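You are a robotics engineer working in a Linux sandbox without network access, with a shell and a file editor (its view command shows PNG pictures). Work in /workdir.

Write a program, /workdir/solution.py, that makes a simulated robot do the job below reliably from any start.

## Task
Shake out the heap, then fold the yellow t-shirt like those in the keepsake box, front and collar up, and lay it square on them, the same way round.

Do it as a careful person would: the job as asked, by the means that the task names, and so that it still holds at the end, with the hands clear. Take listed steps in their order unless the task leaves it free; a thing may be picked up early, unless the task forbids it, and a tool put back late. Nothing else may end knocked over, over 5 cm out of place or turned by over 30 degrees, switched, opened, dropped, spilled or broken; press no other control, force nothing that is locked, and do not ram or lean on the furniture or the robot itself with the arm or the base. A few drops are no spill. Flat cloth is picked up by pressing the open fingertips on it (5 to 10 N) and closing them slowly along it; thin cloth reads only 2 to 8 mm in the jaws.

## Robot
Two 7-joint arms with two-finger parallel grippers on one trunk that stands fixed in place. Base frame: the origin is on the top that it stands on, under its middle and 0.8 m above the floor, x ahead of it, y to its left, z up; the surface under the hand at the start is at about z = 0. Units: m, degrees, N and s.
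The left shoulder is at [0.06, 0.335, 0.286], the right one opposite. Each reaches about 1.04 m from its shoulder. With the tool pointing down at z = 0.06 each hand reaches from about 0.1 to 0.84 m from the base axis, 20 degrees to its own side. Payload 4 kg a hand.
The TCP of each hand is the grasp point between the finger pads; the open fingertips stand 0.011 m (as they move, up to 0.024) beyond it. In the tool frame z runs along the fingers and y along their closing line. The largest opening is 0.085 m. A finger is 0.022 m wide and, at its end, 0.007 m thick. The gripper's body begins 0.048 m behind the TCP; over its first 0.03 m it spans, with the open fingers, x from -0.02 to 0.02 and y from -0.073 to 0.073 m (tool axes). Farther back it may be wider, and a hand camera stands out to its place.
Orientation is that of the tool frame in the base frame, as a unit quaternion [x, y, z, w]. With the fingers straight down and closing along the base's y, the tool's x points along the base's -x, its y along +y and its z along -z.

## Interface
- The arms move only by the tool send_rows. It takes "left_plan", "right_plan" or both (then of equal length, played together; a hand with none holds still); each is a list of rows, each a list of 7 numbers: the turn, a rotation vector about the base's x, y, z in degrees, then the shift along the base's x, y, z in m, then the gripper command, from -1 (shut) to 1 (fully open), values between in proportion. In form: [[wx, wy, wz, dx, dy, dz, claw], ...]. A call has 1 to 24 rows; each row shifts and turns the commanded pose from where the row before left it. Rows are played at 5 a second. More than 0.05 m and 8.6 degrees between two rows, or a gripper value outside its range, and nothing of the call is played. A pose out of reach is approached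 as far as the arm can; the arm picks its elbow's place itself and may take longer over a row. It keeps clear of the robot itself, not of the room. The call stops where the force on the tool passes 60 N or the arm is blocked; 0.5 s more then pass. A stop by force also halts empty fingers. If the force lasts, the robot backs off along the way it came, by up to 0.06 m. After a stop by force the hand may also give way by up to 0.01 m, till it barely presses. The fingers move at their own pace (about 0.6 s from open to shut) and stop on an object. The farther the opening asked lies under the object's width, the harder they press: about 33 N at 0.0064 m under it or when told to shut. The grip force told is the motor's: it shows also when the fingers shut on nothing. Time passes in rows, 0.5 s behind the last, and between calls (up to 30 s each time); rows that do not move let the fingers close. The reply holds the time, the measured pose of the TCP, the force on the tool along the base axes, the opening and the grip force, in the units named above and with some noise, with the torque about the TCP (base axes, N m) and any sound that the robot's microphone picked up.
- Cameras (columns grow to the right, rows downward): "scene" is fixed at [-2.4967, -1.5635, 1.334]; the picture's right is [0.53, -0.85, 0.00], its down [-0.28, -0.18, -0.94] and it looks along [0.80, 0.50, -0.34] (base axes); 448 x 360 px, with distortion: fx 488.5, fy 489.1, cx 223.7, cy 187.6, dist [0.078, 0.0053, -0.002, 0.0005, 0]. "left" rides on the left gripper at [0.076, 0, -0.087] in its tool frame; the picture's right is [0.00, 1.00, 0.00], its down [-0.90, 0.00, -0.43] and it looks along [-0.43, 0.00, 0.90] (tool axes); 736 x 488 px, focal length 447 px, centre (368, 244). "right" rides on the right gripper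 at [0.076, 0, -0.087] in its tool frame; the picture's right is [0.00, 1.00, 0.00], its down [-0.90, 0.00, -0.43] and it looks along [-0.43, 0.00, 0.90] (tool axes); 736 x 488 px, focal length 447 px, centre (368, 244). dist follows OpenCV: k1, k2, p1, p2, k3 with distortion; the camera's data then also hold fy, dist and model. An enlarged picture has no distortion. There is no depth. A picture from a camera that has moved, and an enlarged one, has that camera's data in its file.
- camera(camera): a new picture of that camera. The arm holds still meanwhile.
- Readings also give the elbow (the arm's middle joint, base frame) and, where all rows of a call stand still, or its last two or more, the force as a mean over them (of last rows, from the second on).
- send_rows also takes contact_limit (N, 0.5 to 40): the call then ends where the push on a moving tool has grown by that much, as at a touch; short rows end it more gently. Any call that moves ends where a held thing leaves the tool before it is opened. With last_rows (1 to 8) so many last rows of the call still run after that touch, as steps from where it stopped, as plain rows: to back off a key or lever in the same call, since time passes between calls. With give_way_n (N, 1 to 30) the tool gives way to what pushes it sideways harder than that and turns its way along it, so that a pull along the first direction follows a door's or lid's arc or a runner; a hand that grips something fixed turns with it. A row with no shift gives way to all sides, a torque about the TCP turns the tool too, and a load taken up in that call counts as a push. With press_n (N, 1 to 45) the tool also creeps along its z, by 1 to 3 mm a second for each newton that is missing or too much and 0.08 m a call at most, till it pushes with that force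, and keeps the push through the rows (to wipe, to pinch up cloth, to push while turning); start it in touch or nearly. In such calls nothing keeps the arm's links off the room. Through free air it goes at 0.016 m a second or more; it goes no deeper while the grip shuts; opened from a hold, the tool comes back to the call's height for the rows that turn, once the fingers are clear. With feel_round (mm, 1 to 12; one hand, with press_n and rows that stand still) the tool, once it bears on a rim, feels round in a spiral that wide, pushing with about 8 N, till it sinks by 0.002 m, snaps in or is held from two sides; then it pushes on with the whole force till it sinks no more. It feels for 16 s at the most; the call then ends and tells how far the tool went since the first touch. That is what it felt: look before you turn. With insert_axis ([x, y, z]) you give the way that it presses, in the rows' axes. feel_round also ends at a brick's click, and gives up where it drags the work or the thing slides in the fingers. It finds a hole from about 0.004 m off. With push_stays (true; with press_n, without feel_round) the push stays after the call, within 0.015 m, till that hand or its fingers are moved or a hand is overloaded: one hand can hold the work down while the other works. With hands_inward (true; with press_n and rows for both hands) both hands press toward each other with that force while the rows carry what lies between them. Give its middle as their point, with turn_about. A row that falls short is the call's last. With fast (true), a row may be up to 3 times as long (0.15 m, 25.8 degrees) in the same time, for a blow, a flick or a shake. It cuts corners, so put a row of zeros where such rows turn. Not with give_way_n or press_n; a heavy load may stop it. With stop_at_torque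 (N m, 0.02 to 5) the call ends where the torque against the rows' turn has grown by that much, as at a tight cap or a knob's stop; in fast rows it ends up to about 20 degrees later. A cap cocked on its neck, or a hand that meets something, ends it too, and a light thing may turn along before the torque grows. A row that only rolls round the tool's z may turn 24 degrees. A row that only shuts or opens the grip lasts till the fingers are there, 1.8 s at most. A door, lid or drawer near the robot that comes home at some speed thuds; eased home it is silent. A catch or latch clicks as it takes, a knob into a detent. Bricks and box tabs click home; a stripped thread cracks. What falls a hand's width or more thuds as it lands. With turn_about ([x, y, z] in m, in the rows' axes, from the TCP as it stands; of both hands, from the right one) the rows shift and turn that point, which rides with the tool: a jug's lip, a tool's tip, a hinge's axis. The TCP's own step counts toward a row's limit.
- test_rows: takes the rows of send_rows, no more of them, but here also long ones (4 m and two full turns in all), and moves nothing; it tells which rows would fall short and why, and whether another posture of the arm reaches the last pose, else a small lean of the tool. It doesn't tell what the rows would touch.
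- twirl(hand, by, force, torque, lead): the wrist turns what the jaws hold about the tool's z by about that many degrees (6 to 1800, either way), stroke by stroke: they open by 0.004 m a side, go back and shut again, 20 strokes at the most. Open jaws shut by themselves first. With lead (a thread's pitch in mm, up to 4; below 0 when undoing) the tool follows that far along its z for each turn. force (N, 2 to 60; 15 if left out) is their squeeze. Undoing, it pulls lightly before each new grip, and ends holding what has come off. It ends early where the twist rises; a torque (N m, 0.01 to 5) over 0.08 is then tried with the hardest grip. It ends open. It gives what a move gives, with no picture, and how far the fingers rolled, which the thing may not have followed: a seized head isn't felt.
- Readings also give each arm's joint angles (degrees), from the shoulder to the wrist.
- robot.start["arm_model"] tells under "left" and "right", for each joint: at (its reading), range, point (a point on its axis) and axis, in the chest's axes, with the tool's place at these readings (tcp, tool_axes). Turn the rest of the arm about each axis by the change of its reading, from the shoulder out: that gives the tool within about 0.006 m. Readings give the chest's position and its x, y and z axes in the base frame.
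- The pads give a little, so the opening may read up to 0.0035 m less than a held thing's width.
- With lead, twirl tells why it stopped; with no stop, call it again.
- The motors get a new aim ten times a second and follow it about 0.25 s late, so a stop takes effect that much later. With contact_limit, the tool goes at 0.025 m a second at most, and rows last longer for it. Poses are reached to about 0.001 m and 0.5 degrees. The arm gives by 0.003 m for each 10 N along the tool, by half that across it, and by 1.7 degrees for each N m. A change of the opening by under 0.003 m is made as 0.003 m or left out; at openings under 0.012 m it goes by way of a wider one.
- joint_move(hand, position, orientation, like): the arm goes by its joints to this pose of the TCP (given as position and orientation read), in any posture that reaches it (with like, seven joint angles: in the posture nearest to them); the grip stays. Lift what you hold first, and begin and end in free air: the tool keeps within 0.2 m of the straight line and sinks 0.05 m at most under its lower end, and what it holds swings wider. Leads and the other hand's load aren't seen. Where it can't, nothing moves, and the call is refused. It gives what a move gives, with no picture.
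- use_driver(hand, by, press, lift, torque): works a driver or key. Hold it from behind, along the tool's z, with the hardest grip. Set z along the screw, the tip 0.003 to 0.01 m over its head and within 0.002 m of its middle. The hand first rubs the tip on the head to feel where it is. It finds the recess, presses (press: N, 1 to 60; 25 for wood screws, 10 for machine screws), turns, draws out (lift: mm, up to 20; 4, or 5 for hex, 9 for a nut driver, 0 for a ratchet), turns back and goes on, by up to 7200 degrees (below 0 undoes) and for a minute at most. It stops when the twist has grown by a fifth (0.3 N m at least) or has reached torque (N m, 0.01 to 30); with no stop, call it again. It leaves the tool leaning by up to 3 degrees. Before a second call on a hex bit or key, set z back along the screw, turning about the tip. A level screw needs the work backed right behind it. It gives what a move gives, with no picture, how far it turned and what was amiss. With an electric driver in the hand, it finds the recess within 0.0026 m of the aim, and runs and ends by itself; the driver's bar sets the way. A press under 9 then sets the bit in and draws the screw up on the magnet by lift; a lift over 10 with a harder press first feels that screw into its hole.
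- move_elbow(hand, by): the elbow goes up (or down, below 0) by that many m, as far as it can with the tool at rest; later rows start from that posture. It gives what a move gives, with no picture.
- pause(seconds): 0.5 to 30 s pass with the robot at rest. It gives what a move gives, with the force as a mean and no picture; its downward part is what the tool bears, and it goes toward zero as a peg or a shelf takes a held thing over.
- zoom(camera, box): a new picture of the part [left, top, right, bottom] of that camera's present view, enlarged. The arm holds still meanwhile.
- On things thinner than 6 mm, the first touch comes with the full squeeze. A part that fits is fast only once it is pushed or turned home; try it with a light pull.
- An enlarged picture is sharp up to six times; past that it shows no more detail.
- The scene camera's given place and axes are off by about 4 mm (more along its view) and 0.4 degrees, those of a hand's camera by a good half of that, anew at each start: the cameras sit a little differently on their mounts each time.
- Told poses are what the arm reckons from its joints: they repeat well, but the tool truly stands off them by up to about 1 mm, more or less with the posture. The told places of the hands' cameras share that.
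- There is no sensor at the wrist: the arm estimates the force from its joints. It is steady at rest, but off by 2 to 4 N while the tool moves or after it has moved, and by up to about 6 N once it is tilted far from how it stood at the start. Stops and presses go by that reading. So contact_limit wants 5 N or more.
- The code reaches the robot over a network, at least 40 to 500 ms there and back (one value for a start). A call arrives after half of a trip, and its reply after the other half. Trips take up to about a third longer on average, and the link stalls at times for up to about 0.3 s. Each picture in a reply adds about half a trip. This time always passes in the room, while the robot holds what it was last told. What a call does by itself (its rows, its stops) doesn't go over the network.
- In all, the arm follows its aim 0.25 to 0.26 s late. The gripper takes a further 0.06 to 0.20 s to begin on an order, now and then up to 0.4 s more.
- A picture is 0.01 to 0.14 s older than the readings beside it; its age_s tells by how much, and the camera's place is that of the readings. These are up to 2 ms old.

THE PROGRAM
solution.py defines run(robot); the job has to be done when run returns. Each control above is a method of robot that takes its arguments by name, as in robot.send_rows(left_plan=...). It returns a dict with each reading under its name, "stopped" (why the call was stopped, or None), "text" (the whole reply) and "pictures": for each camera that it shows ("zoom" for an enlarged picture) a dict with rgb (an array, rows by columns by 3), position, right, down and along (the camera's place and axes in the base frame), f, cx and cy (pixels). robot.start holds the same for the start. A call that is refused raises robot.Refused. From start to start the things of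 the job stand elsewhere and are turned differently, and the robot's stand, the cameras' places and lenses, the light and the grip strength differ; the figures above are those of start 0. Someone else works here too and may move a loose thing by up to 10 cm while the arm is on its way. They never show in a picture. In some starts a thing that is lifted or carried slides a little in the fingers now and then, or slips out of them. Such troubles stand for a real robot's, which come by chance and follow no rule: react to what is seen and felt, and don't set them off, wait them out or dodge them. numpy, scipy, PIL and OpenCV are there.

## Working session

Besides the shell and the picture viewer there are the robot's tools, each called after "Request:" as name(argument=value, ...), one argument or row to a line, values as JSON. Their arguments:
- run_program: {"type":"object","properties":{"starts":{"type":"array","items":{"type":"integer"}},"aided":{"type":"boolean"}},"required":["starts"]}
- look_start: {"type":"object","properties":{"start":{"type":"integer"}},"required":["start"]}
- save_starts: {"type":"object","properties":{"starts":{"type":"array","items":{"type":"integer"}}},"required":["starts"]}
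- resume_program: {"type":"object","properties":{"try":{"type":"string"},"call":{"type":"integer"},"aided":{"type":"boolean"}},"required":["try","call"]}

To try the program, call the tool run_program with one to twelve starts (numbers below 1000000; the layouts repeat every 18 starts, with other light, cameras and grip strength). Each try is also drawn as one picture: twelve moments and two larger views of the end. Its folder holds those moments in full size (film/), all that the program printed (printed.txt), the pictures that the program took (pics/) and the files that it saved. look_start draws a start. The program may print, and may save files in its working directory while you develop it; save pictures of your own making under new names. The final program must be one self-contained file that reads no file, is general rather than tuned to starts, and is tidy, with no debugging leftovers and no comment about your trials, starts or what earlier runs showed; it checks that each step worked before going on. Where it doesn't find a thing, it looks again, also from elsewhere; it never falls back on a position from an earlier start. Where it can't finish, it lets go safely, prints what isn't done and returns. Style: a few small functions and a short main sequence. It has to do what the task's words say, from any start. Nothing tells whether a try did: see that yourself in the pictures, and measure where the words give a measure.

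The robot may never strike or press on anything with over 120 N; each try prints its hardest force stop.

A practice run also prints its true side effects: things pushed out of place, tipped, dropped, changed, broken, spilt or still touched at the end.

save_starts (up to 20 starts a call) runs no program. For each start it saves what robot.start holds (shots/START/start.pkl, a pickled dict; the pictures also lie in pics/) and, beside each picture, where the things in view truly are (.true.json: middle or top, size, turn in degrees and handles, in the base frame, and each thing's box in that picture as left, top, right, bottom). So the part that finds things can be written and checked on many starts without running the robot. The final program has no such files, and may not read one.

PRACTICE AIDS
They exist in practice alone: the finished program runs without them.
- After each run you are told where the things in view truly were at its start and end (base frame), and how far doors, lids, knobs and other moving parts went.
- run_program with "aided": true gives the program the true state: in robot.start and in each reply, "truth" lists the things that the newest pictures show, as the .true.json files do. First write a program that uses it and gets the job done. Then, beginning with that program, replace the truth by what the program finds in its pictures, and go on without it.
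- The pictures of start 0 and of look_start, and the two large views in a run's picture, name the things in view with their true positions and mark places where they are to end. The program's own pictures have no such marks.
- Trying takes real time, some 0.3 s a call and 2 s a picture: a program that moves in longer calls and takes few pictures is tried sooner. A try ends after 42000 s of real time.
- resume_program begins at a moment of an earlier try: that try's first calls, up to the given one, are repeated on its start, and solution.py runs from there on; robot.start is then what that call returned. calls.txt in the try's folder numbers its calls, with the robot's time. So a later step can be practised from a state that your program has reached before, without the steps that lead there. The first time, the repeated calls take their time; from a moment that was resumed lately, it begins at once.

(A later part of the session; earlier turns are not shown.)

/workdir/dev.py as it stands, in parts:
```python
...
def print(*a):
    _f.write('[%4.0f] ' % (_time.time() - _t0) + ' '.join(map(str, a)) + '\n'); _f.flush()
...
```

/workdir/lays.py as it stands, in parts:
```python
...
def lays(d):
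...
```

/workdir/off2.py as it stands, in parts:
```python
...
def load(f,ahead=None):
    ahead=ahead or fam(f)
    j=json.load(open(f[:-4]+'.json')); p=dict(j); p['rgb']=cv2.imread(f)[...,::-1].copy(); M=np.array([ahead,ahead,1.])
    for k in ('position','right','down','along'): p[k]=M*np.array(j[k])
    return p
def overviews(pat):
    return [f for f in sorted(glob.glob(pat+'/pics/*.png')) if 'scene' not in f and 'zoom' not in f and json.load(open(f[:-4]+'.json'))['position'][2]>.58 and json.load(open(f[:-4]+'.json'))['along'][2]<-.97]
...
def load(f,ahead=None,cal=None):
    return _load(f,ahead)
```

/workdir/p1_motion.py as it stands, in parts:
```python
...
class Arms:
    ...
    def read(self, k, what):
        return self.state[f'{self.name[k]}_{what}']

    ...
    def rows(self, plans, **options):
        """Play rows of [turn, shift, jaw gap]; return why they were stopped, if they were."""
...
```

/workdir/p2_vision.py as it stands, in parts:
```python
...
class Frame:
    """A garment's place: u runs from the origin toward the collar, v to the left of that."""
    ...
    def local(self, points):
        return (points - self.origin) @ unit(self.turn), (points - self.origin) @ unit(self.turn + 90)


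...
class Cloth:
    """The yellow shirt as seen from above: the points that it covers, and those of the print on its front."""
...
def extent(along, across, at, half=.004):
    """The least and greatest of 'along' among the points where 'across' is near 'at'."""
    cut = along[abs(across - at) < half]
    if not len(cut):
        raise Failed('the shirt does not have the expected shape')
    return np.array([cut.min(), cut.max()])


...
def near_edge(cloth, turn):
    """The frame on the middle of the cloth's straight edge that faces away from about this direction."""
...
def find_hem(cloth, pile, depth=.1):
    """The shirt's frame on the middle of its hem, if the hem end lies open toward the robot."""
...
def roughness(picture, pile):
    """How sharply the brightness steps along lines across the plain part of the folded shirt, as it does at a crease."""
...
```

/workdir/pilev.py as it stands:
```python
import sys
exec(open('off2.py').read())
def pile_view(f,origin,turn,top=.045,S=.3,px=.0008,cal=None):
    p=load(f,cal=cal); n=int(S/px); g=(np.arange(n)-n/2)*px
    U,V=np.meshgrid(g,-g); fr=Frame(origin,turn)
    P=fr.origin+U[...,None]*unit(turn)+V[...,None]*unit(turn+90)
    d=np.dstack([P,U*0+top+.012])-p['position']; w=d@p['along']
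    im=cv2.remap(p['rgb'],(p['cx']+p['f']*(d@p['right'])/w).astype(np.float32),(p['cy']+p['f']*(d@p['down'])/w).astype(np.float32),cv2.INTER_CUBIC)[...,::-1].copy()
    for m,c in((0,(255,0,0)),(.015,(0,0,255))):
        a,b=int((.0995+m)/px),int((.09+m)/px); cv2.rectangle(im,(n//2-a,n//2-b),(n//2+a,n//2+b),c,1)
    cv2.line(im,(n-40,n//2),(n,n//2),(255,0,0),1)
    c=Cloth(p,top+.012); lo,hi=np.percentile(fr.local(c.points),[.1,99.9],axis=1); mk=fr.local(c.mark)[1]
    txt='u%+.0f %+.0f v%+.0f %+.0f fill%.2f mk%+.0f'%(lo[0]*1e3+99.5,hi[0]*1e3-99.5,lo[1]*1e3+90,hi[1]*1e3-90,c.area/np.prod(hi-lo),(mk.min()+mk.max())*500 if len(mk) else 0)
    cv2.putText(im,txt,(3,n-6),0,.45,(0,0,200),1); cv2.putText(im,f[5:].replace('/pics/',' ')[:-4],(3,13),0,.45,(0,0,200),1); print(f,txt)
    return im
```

```bash
cd /workdir && cat lays.py && cat dev.py d0.py && cat d2.py && ls runs | tail -30
```

```text
# every lay on the pile in these runs: picture + edge numbers
exec(open('pilev.py').read())
import re
def lays(d):
    near='left' if fam(d)>0 else 'right'
    fs=[f for f in sorted(glob.glob(d+'/pics/*_%s.png'%near),key=lambda f:int(f.split('/')[-1].split('_')[0])) if '/000_' not in f]
    seen=[]; out=[]
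    for f in fs:
        j=json.load(open(f[:-4]+'.json'))
        if j['along'][2]>-.95: continue
        p=load(f); pl=find_pile(p)
        if pl and Cloth(p,.05).area<.01: seen.append((p['position'],pl)); fresh=True
        elif len(seen)>=2 and fresh and Cloth(p,.05).area>.01:
            S=seen[-2:]; rim=crossing([e for e,s in S],[np.r_[s.origin,s.top]-e for e,s in S])
            out.append((f,fs[0],Frame(rim[:2],*np.mean([[s.turn,s.width,s.length] for e,s in S],axis=0),rim[2]+.012))); fresh=False
    return out
if __name__=='__main__':
    ims=[]
    for d in [x for a in sys.argv[1:] for x in sorted(glob.glob('runs/'+a))]:
        for f,cal,pl in lays(d):
            ims.append(pile_view(f,pl.origin,pl.turn,pl.top,S=.27,px=.0009)); p=load(f); c=Cloth(p,pl.top+.012); u,v=pl.local(c.points)
            try: print('    +v',[int(1e3*extent(v,u,x)[1]) for x in (-.08,-.05,0,.05)],'-v',[int(1e3*extent(v,u,x)[0]) for x in (-.08,0,.05)],'rough %.2f'%roughness(p,pl),fault(p,pl))
            except Failed: pass
    n=min(4,len(ims)); ims+=[ims[0]*0]*(-len(ims)%n)
    cv2.imwrite('my/a.png',np.vstack([np.hstack(ims[i:i+n]) for i in range(0,len(ims),n)]))

# ---- development hooks
import time as _time
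_f = open('log.txt', 'w'); _t0 = _time.time()
def print(*a):
    _f.write('[%4.0f] ' % (_time.time() - _t0) + ' '.join(map(str, a)) + '\n'); _f.flush()
np.set_printoptions(precision=3, suppress=True, linewidth=200)
def show(s, tag=''):
    print(tag, 't', s.state['t'], *[f"{k:+d}:{s.pose(k)[:3]}{s.pose(k)[3:].round().astype(int)} F{s.flip*s.read(k,'contact_force')} gap{s.read(k,'finger_gap')} e{s.read(k,'elbow')[2]:.2f} q{np.round(s.read(k,'joint angles')).astype(int).tolist()}".replace('  ',' ') for k in BOTH])
_path = Arms.path
def _p(s, *ways, **kw):
    import sys
    fr = sys._getframe(1); tag = '%s:%d' % (fr.f_code.co_name, fr.f_lineno)
    try:
        _path(s, *ways, **kw); show(s, tag + (' STOP ' + str(s.state['stopped']) if s.state['stopped'] else ''))
        if 'out of reach' in s.state['text'] or 'leant' in s.state['text']: print('>> SHORT', tag, [l[:230] for l in s.state['text'].split('\n') if 'out of reach' in l or 'leant' in l])
    except Failed as e:
        show(s, tag + ' FAILED ' + str(e)); print('   goal', ways[-1], [l for l in s.state['text'].split('\n') if not l.startswith(('left_', 'right_', 't:', 'chest'))])
        if not globals().get('DRY'): raise
Arms.path = _p
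_look = Arms.look
def _l(s, k):
    p = _look(s, k)
    if p['position'][2] > .58 or (k == NEAR and p['position'][1] > .45 and p['along'][2] < -.97):
        X, Y = np.meshgrid(np.arange(0, .56, .002), np.arange(0, .56, .002)); z = .005
        if p['position'][2] > .58: X = X - .02; Y = Y - .22
        else: X = X * .6 + p['position'][0] - .13; Y = Y * .6 + p['position'][1] - .2; z = .055
        d = np.dstack([X, Y, X * 0 + z]) - p['position']; w = d @ p['along']
        im = cv2.remap(p['rgb'], (p['cx'] + p['f'] * (d @ p['right']) / w).astype(np.float32), (p['cy'] + p['f'] * (d @ p['down']) / w).astype(np.float32), cv2.INTER_LINEAR)
        if yellow(dict(p, rgb=im)).sum() > 2000: cv2.imwrite('top%04d.png' % s.state['t'], im[::-1, :, ::-1])
    return p
Arms.look = _l
def _trace(name, fmt):
    f = globals()[name]
    def g(*a, **k):
        r = f(*a, **k); print('>>', name, fmt(r)); return r
    globals()[name] = g
_fr = lambda r: r and np.r_[r.origin, r.turn, r.width, r.length, r.top]
for _n in ('find_hem', 'measure_pile', 'find_box', 'near_edge'): _trace(_n, _fr)
for _n in ('lies_flat', 'roughness', 'fault', 'take_lowest', 'lowest_point', 'free_limit', 'sleeve_ends', 'inside'): _trace(_n, lambda r: r)
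_jaws = Arms.jaws
def _j(s, hands, gap, *a, **k):
    _jaws(s, hands, gap, *a, **k); print('>> jaws', gap, [(h, s.read(h, 'finger_gap'), s.read(h, 'contact_force')[2]) for h in hands], s.state['stopped'])
Arms.jaws = _j
PATIENCE = 420
_fault = fault
def fault(*a):
    _fault(*a)
_carry = carry
def carry(arms, hands, way, step=.03, **o):
    if len(way) == 6 and len(way[0]) == 5:
        a, b = way[:2]
        _carry(arms, hands, [a], step); arms.look(FAR); arms.look(NEAR)
        for s in (.15, .45):
            _carry(arms, hands, [tuple(x + s * (y - x) for x, y in zip(a, b))], step)
        _carry(arms, hands, [b], step)
        way = way[2:]
    _carry(arms, hands, way, step, **o)
PATIENCE = 1100
_fault = fault
_n = []
def fault(*a):
    _n.append(_fault(*a))
    return 'forced' if len(_n) == 1 else None
_work = work
_find = find_shirt
def find_shirt(arms, pile):
    if arms.state['t'] > 640: arms.state['t'] = 2000; raise Failed('dev time is up')
    return _find(arms, pile)
029_start116
029_start117
029_start118
029_start119
029_start122
029_start123
030_start116
031_start116
032_start200
032_start201
032_start202
032_start203
032_start204
032_start205
032_start207
032_start208
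032_start209
032_start213
033_start216
033_start217
033_start218
033_start221
033_start222
033_start223
033_start224
033_start227
033_start228
033_start230
033_start231
033_start233
```

```bash
cd /workdir && python3 lays.py '033*'
```

```text
runs/033_start217/pics/151_right.png u+8 +3 v-1 -7 fill0.94 mk-2
    +v [82, 82, 82, 79] -v [-85, -87, -91] rough 0.05 None
runs/033_start218/pics/152_right.png u-6 -4 v+3 -16 fill0.89 mk-9
    +v [61, 65, 72, 70] -v [-82, -85, -87] rough 0.06 None
runs/033_start221/pics/143_left.png u+3 -1 v+5 +4 fill0.91 mk-2
    +v [77, 83, 86, 94] -v [-76, -82, -85] rough 0.19 it is creased
runs/033_start222/pics/144_left.png u-0 +2 v+4 -2 fill0.93 mk-2
    +v [75, 85, 88, 85] -v [-82, -82, -85] rough 0.06 None
runs/033_start223/pics/152_right.png u-3 -2 v+7 +3 fill0.91 mk-9
    +v [88, 94, 90, 83] -v [-72, -79, -84] rough 0.09 None
runs/033_start224/pics/145_left.png u-1 -7 v+4 +7 fill0.93 mk+4
    +v [93, 97, 95, 93] -v [-84, -83, -87] rough 0.13 it is creased
runs/033_start227/pics/151_right.png u+5 +2 v+5 +1 fill0.90 mk-4
    +v [84, 91, 87, 82] -v [-72, -80, -85] rough 0.03 None
runs/033_start228/pics/144_left.png u+5 -3 v+4 -5 fill0.93 mk+3
    +v [83, 84, 85, 83] -v [-76, -82, -87] rough 0.06 None
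runs/033_start230/pics/152_right.png u+1 -1 v+2 +3 fill0.90 mk-1
    +v [74, 83, 88, 93] -v [-77, -81, -88] rough 0.06 None
runs/033_start231/pics/152_right.png u+3 -0 v-2 -12 fill0.93 mk+6
    +v [74, 75, 77, 78] -v [-81, -85, -91] rough 0.05 None
runs/033_start233/pics/142_left.png u-2 +5 v+3 -2 fill0.92 mk-2
    +v [76, 83, 87, 87] -v [-80, -84, -88] rough 0.05 None
```

View /workdir/my/a.png

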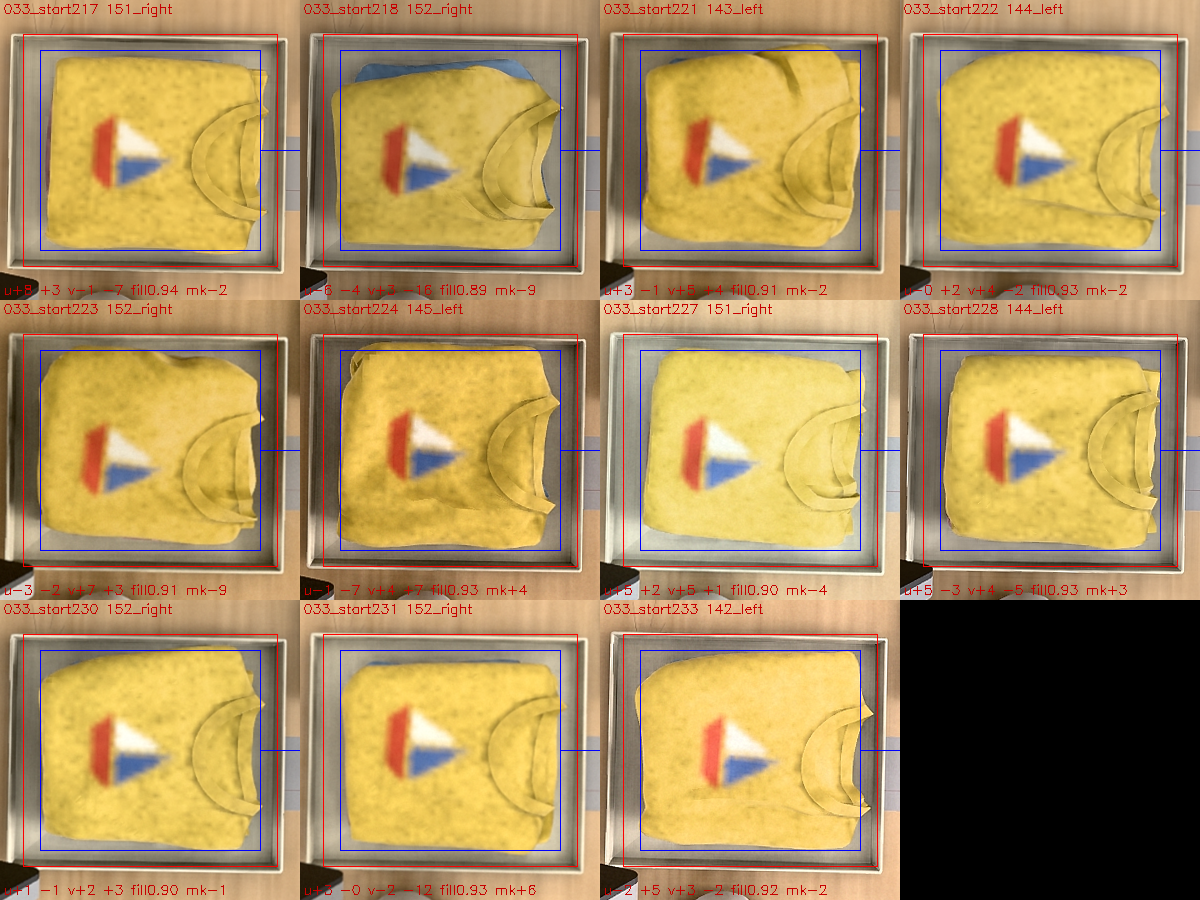

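```bash
cd /workdir && cat tops.py && cat off2.py && grep -h "SHORT" runs/033*/log.txt | cut -c1-260 | sort | uniq -c | sort -rn | head -20; grep -h "carry" runs/033_start217/log.txt | tail -9 | cut -c1-330; ls runs/033_start218
```

```text
import sys,glob,cv2,numpy as np
# tops.py RUN width [starts]: one row of top views per start (first view left out)
w=int(sys.argv[2]); rows=[]
ds=[f'runs/{sys.argv[1]}_start{s}' for s in sys.argv[3:]] or sorted(glob.glob(f'runs/{sys.argv[1]}_start*'))
for d in ds:
    r=[]
    for f in sorted(glob.glob(d+'/top*.png'))[2:]:
        i=cv2.resize(cv2.imread(f),(w,w),interpolation=cv2.INTER_AREA); cv2.putText(i,d.split('start')[1]+':'+f[-7:-4],(2,11),0,.38,(0,0,255)); r.append(i)
    if r: rows.append(np.hstack(r[-8:]))
W=max(r.shape[1] for r in rows)
cv2.imwrite('my/a.png',np.vstack([np.pad(r,((0,0),(0,W-r.shape[1]),(0,0))) for r in rows]))
import json,glob,sys
exec(open('/workdir/p1_motion.py').read()+open('/workdir/p2_vision.py').read())
np.set_printoptions(precision=3, suppress=True, linewidth=200)
def fam(f):
    import re
    return -1 if int(re.search(r'start(\d+)',f).group(1))%18 in (1,2,3,7,11,14,15) else 1
def load(f,ahead=None):
    ahead=ahead or fam(f)
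    j=json.load(open(f[:-4]+'.json')); p=dict(j); p['rgb']=cv2.imread(f)[...,::-1].copy(); M=np.array([ahead,ahead,1.])
    for k in ('position','right','down','along'): p[k]=M*np.array(j[k])
    return p
def overviews(pat):
    return [f for f in sorted(glob.glob(pat+'/pics/*.png')) if 'scene' not in f and 'zoom' not in f and json.load(open(f[:-4]+'.json'))['position'][2]>.58 and json.load(open(f[:-4]+'.json'))['along'][2]<-.97]
_load=load
def load(f,ahead=None,cal=None):
    return _load(f,ahead)
[1727] carry:573 t 222.5 +1:[0.394 0.288 0.212][-90  0  0] F[0.9 0.4 0. ] gap0.0035 e0.65 q[19, -28, -138, 89, -20, 70, -64] -1:[0.394 0.029 0.213][90 -1 0] F[-1.2 0.1 -0.3] gap0.004 e0.58 q[-23, -45, -140, 60, -27, 84, -33]
[1800] carry:573 t 226.1 +1:[0.225 0.29 0.01 ][-90  0  0] F[0.6 0.9 1.4] gap0.0035 e0.64 q[6, -32, -155, 136, -42, 19, -34] -1:[0.226 0.032 0.009][90 0 0] F[ 0.2 -1.  1.4] gap0.004 e0.57 q[-33, -46, -146, 102, -36, 43, -4]
[1995] carry:573 t 263.4 +1:[0.226 0.095 0.022][-2 7 0] F[ 1.7 0.2 -0.7] gap0.0064 e0.63 q[-30, -34, -155, 126, -48, 26, 93] -1:[0.372 0.088 0.022][-2 -9 0] F[-1.2 -0.1 -0.4] gap0.0064 e0.48 q[-31, -62, -151, 58, -20, 70, 57]
[2074] carry:573 t 265.3 +1:[0.226 0.098 0.072][-2 8 0] F[ 2.4 0.8 -0.4] gap0.0064 e0.66 q[-23, -27, -147, 125, -40, 33, 84] -1:[0.375 0.092 0.072][ -2 -11  1] F[-2.3 0.6 -0.3] gap0.0064 e0.49 q[-31, -60, -150, 53, -16, 78, 55]
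[2118] carry:573 t 266.5 +1:[0.227 0.103 0.164][-2 8 0] F[ 3.  0.8 -1.1] gap0.0064 e0.69 q[-12, -16, -136, 117, -23, 48, 67] -1:[0.376 0.098 0.163][ -2 -17  7] F[-1.6 -0. -1.1] gap0.0064 e0.50 q[-28, -58, -145, 42, -12, 92, 52]
[2172] carry:573 t 268.0 +1:[0.227 0.114 0.33 ][-2 8 0] F[3.2 0.1 0.1] gap0.0064 e0.70 q[-1, -4, -132, 96, -9, 76, 48] -1:[0.376 0.106 0.331][ -2 -19 23] F[-2.4 0.5 -0.4] gap0.0064 e0.55 q[-22, -51, -139, 31, -1, 101, 51]
[2333] carry:573 t 272.4 +1:[-0.099 0.456 0.352][1 8 0] F[ 3.3 -0.  0.4] gap0.0064 e0.67 q[124, 23, -176, 111, 9, 95, -118] -1:[0.049 0.457 0.352][ 2 -40 64] F[-2.6 2.3 -0.6] gap0.0059 e0.49 q[-36, -61, -113, 69, 19, 26, 42]
[2619] carry:573 t 280.0 +1:[-0.094 0.618 0.188][1 8 0] F[ 3.2 -1.1 -0.5] gap0.0064 e0.70 q[129, -8, -148, 119, 4, 55, -99] -1:[0.055 0.615 0.173][ 1 -26 81] F[-2.4 -0.6 1.2] gap0.0048 e0.24 q[-52, -95, -94, 47, 5, 9, 10]
[2841] carry:573 t 284.3 +1:[-0.095 0.46  0.057][ 1 39 1] F[3.1 1.2 1.9] gap0.0064 e0.62 q[167, -37, -154, 138, 14, 39, -153] -1:[0.05 0.461 0.058][ 1 -33 40] F[-4.  2.3 1.5] gap0.0048 e0.40 q[-51, -74, -138, 55, 14, 37, 47]
calls.txt
film
film.png
log.txt
pics
printed.txt
solution.py
top0064.png
top0077.png
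top0154.png
top0195.png
top0231.png
top0274.png
top0327.png
```

```bash
cd /workdir && cat > st.py <<'E'
import sys,glob,cv2,numpy as np
# st.py RUN starts... : last three top views (flat, half, pile) large
run=sys.argv[1]; rows=[]
for s in sys.argv[2:]:
    fs=sorted(glob.glob(f'runs/{run}_start{s}/top*.png'))[-4:]
    r=[]
    for f in fs:
        i=cv2.imread(f); cv2.putText(i,s+':'+f[-7:-4],(2,11),0,.4,(0,0,255)); r.append(i)
    rows.append(np.hstack(r))
cv2.imwrite('my/a.png',np.vstack(rows))
E
python3 st.py 033 218 221 231 223
```

```text
(no output)
```

View /workdir/my/a.png

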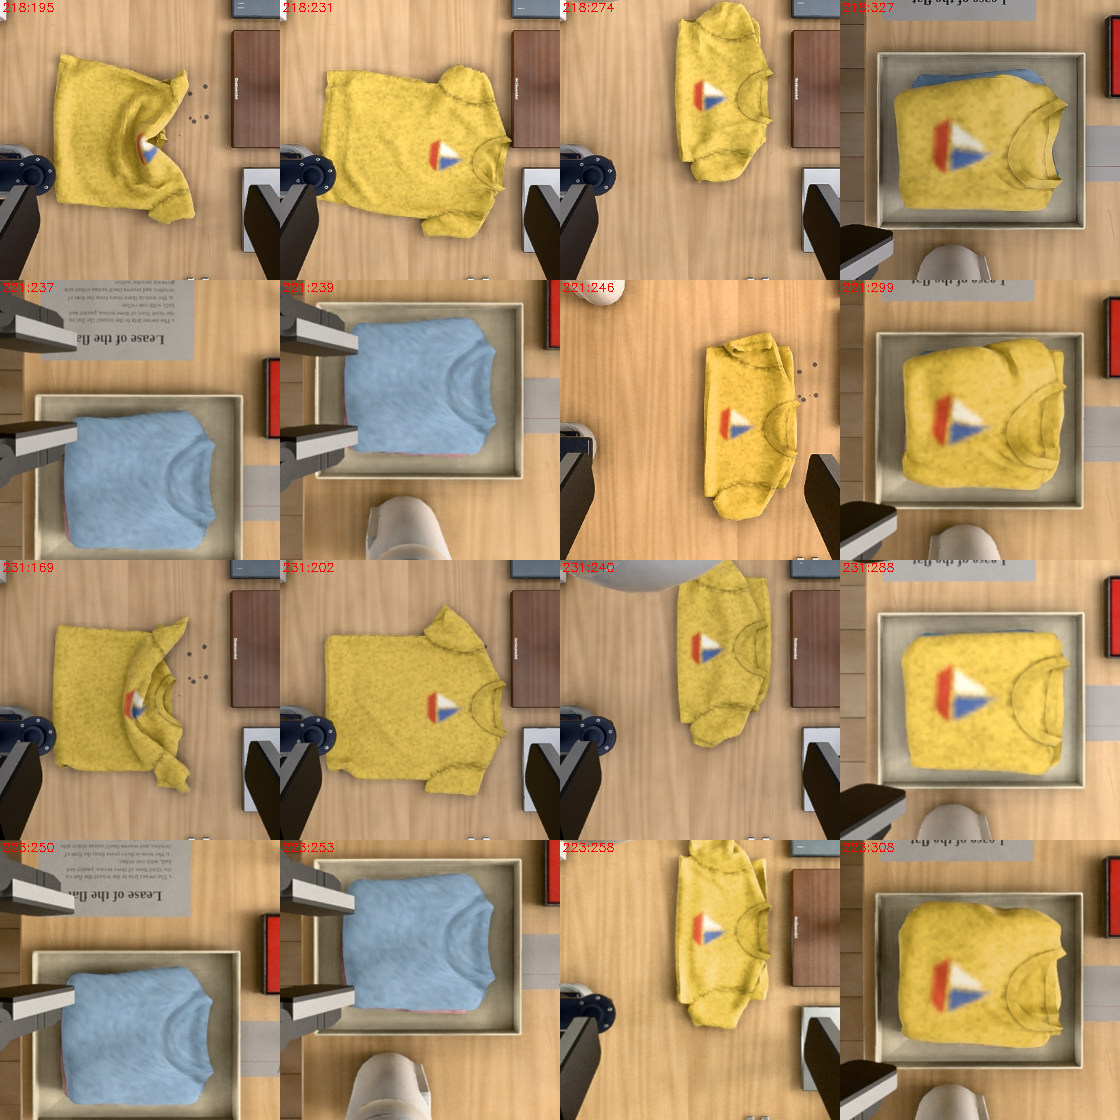

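```bash
cd /workdir && cat > slv.py <<'E'
exec(open('lays.py').read().split("if __name__")[0])
pile=Frame((0,0),0,.171,.19)
ims=[]
for d in [x for a in sys.argv[1:] for x in sorted(glob.glob('runs/'+a))]:
    ov=overviews(d); num=lambda f:int(f.split('/')[-1].split('_')[0])
    ov.sort(key=num)
    for f,cal,pl in lays(d):
        prev=[o for o in ov if num(o)<num(f)][-2:]
        if len(prev)<2: continue
        try:
            c=Cloth(load(prev[0]),.006); s=find_hem(c,pile); u,v=s.local(c.points)
            h=Cloth(load(prev[1]),.006); hf=near_edge(h,0); hu,hv=hf.local(h.points)
            p=load(f); cc=Cloth(p,pl.top+.012); uu,vv=pl.local(cc.points)
            collar=extent(v,u,s.length-.022).mean(); waist=extent(v,u,.42*s.length)
            print(d[5:], 'flat w%.3f l%.3f A%.4f sl %+.3f %+.3f waist %.3f %+.3f col %+.3f | half w%.3f l%.3f A%.4f sl %+.3f %+.3f | +v'%(s.width,s.length,c.area,v.max()-waist.mean(),v.min()-waist.mean(),np.ptp(waist),waist.mean(),collar,hf.width,hf.length,h.area,hv.max(),hv.min()),[int(1e3*extent(vv,uu,x)[1]) for x in (-.08,0,.05)],'r%.2f'%roughness(p,pl))
        except Exception as e: print(d,'err',e)
E
python3 slv.py '033*' '032*' '029*'
```

```text
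033_start217 flat w0.279 l0.366 A0.1035 sl +0.208 -0.174 waist 0.280 +0.004 col -0.000 | half w0.293 l0.195 A0.0605 sl +0.202 -0.191 | +v [82, 82, 79] r0.05
033_start218 flat w0.273 l0.377 A0.1029 sl +0.172 -0.175 waist 0.279 -0.008 col -0.019 | half w0.285 l0.193 A0.0571 sl +0.180 -0.182 | +v [61, 72, 70] r0.06
033_start221 flat w0.288 l0.381 A0.1110 sl +0.174 -0.196 waist 0.290 -0.006 col -0.016 | half w0.319 l0.189 A0.0597 sl +0.189 -0.188 | +v [77, 86, 94] r0.19
033_start222 flat w0.283 l0.383 A0.1104 sl +0.199 -0.205 waist 0.282 -0.000 col -0.008 | half w0.290 l0.203 A0.0632 sl +0.208 -0.214 | +v [75, 88, 85] r0.06
033_start223 flat w0.284 l0.383 A0.1119 sl +0.215 -0.201 waist 0.288 -0.001 col -0.015 | half w0.322 l0.187 A0.0632 sl +0.205 -0.209 | +v [88, 90, 83] r0.09
033_start224 flat w0.283 l0.366 A0.1015 sl +0.174 -0.179 waist 0.280 +0.003 col -0.002 | half w0.290 l0.193 A0.0568 sl +0.191 -0.184 | +v [93, 95, 93] r0.13
033_start227 flat w0.289 l0.368 A0.1064 sl +0.223 -0.188 waist 0.287 +0.011 col +0.006 | half w0.315 l0.188 A0.0588 sl +0.189 -0.206 | +v [84, 87, 82] r0.03
033_start228 flat w0.279 l0.364 A0.1025 sl +0.184 -0.183 waist 0.279 +0.005 col -0.000 | half w0.304 l0.189 A0.0583 sl +0.183 -0.195 | +v [83, 85, 83] r0.06
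033_start230 flat w0.294 l0.364 A0.1069 sl +0.207 -0.200 waist 0.293 +0.003 col -0.008 | half w0.314 l0.202 A0.0654 sl +0.201 -0.214 | +v [74, 88, 93] r0.06
033_start231 flat w0.288 l0.361 A0.1032 sl +0.204 -0.176 waist 0.286 -0.002 col -0.007 | half w0.282 l0.188 A0.0580 sl +0.189 -0.189 | +v [74, 77, 78] r0.05
033_start233 flat w0.289 l0.375 A0.1082 sl +0.185 -0.183 waist 0.289 +0.004 col -0.008 | half w0.298 l0.201 A0.0630 sl +0.199 -0.192 | +v [76, 87, 87] r0.05
032_start200 flat w0.270 l0.361 A0.1015 sl +0.178 -0.210 waist 0.283 +0.001 col -0.013 | half w0.310 l0.194 A0.0581 sl +0.186 -0.192 | +v [99, 100, 101] r0.13
032_start201 flat w0.271 l0.365 A0.1048 sl +0.188 -0.221 waist 0.283 +0.006 col -0.004 | half w0.325 l0.200 A0.0635 sl +0.184 -0.206 | +v [82, 87, 90] r0.05
032_start202 flat w0.272 l0.366 A0.1027 sl +0.192 -0.200 waist 0.279 -0.004 col -0.016 | half w0.301 l0.197 A0.0600 sl +0.191 -0.196 | +v [67, 72, 78] r0.12
032_start203 flat w0.285 l0.367 A0.1049 sl +0.199 -0.185 waist 0.282 -0.001 col -0.008 | half w0.293 l0.202 A0.0619 sl +0.208 -0.193 | +v [64, 86, 95] r0.16
032_start203 flat w0.283 l0.383 A0.1092 sl +0.181 -0.183 waist 0.286 +0.001 col -0.008 | half w0.294 l0.200 A0.0597 sl +0.194 -0.178 | +v [62, 88, 91] r0.08
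032_start204 flat w0.284 l0.372 A0.1063 sl +0.170 -0.201 waist 0.288 +0.001 col -0.010 | half w0.294 l0.199 A0.0628 sl +0.212 -0.192 | +v [69, 87, 89] r0.13
032_start205 flat w0.294 l0.365 A0.1043 sl +0.176 -0.200 waist 0.297 -0.017 col -0.020 | half w0.345 l0.187 A0.0606 sl +0.222 -0.173 | +v [67, 81, 84] r0.15
032_start207 flat w0.291 l0.371 A0.1070 sl +0.206 -0.174 waist 0.290 +0.008 col +0.006 | half w0.337 l0.195 A0.0617 sl +0.187 -0.232 | +v [74, 104, 104] r0.07
032_start208 flat w0.250 l0.389 A0.1068 sl +0.181 -0.207 waist 0.279 +0.003 col -0.001 | half w0.323 l0.194 A0.0588 sl +0.178 -0.199 | +v [88, 96, 87] r0.08
032_start209 flat w0.275 l0.352 A0.1009 sl +0.188 -0.188 waist 0.336 -0.045 col -0.033 | half w0.357 l0.187 A0.0591 sl +0.202 -0.185 | +v [69, 74, 86] r0.28
032_start213 flat w0.286 l0.377 A0.1031 sl +0.190 -0.148 waist 0.279 -0.010 col -0.010 | half w0.284 l0.202 A0.0553 sl +0.185 -0.154 | +v [83, 96, 90] r0.09
029_start112 flat w0.292 l0.365 A0.1063 sl +0.187 -0.196 waist 0.291 +0.006 col +0.001 | half w0.327 l0.194 A0.0606 sl +0.184 -0.216 | +v [64, 92, 88] r0.09
029_start114 flat w0.293 l0.382 A0.1132 sl +0.210 -0.186 waist 0.292 +0.000 col -0.005 | half w0.302 l0.190 A0.0618 sl +0.207 -0.198 | +v [76, 85, 87] r0.06
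029_start115 flat w0.286 l0.382 A0.1115 sl +0.209 -0.194 waist 0.289 -0.005 col +0.003 | half w0.302 l0.199 A0.0635 sl +0.197 -0.200 | +v [81, 100, 94] r0.15
029_start116 flat w0.289 l0.380 A0.1097 sl +0.177 -0.182 waist 0.294 -0.012 col -0.016 | half w0.330 l0.195 A0.0604 sl +0.195 -0.180 | +v [80, 100, 106] r0.06
029_start117 flat w0.290 l0.361 A0.1056 sl +0.189 -0.193 waist 0.289 +0.002 col -0.010 | half w0.309 l0.190 A0.0614 sl +0.193 -0.201 | +v [71, 80, 83] r0.05
029_start119 flat w0.271 l0.355 A0.0972 sl +0.200 -0.189 waist 0.281 +0.013 col -0.010 | half w0.312 l0.200 A0.0592 sl +0.198 -0.208 | +v [90, 93, 84] r0.06
029_start122 flat w0.286 l0.371 A0.1058 sl +0.187 -0.197 waist 0.286 +0.004 col -0.005 | half w0.298 l0.198 A0.0619 sl +0.195 -0.205 | +v [68, 88, 78] r0.23
```

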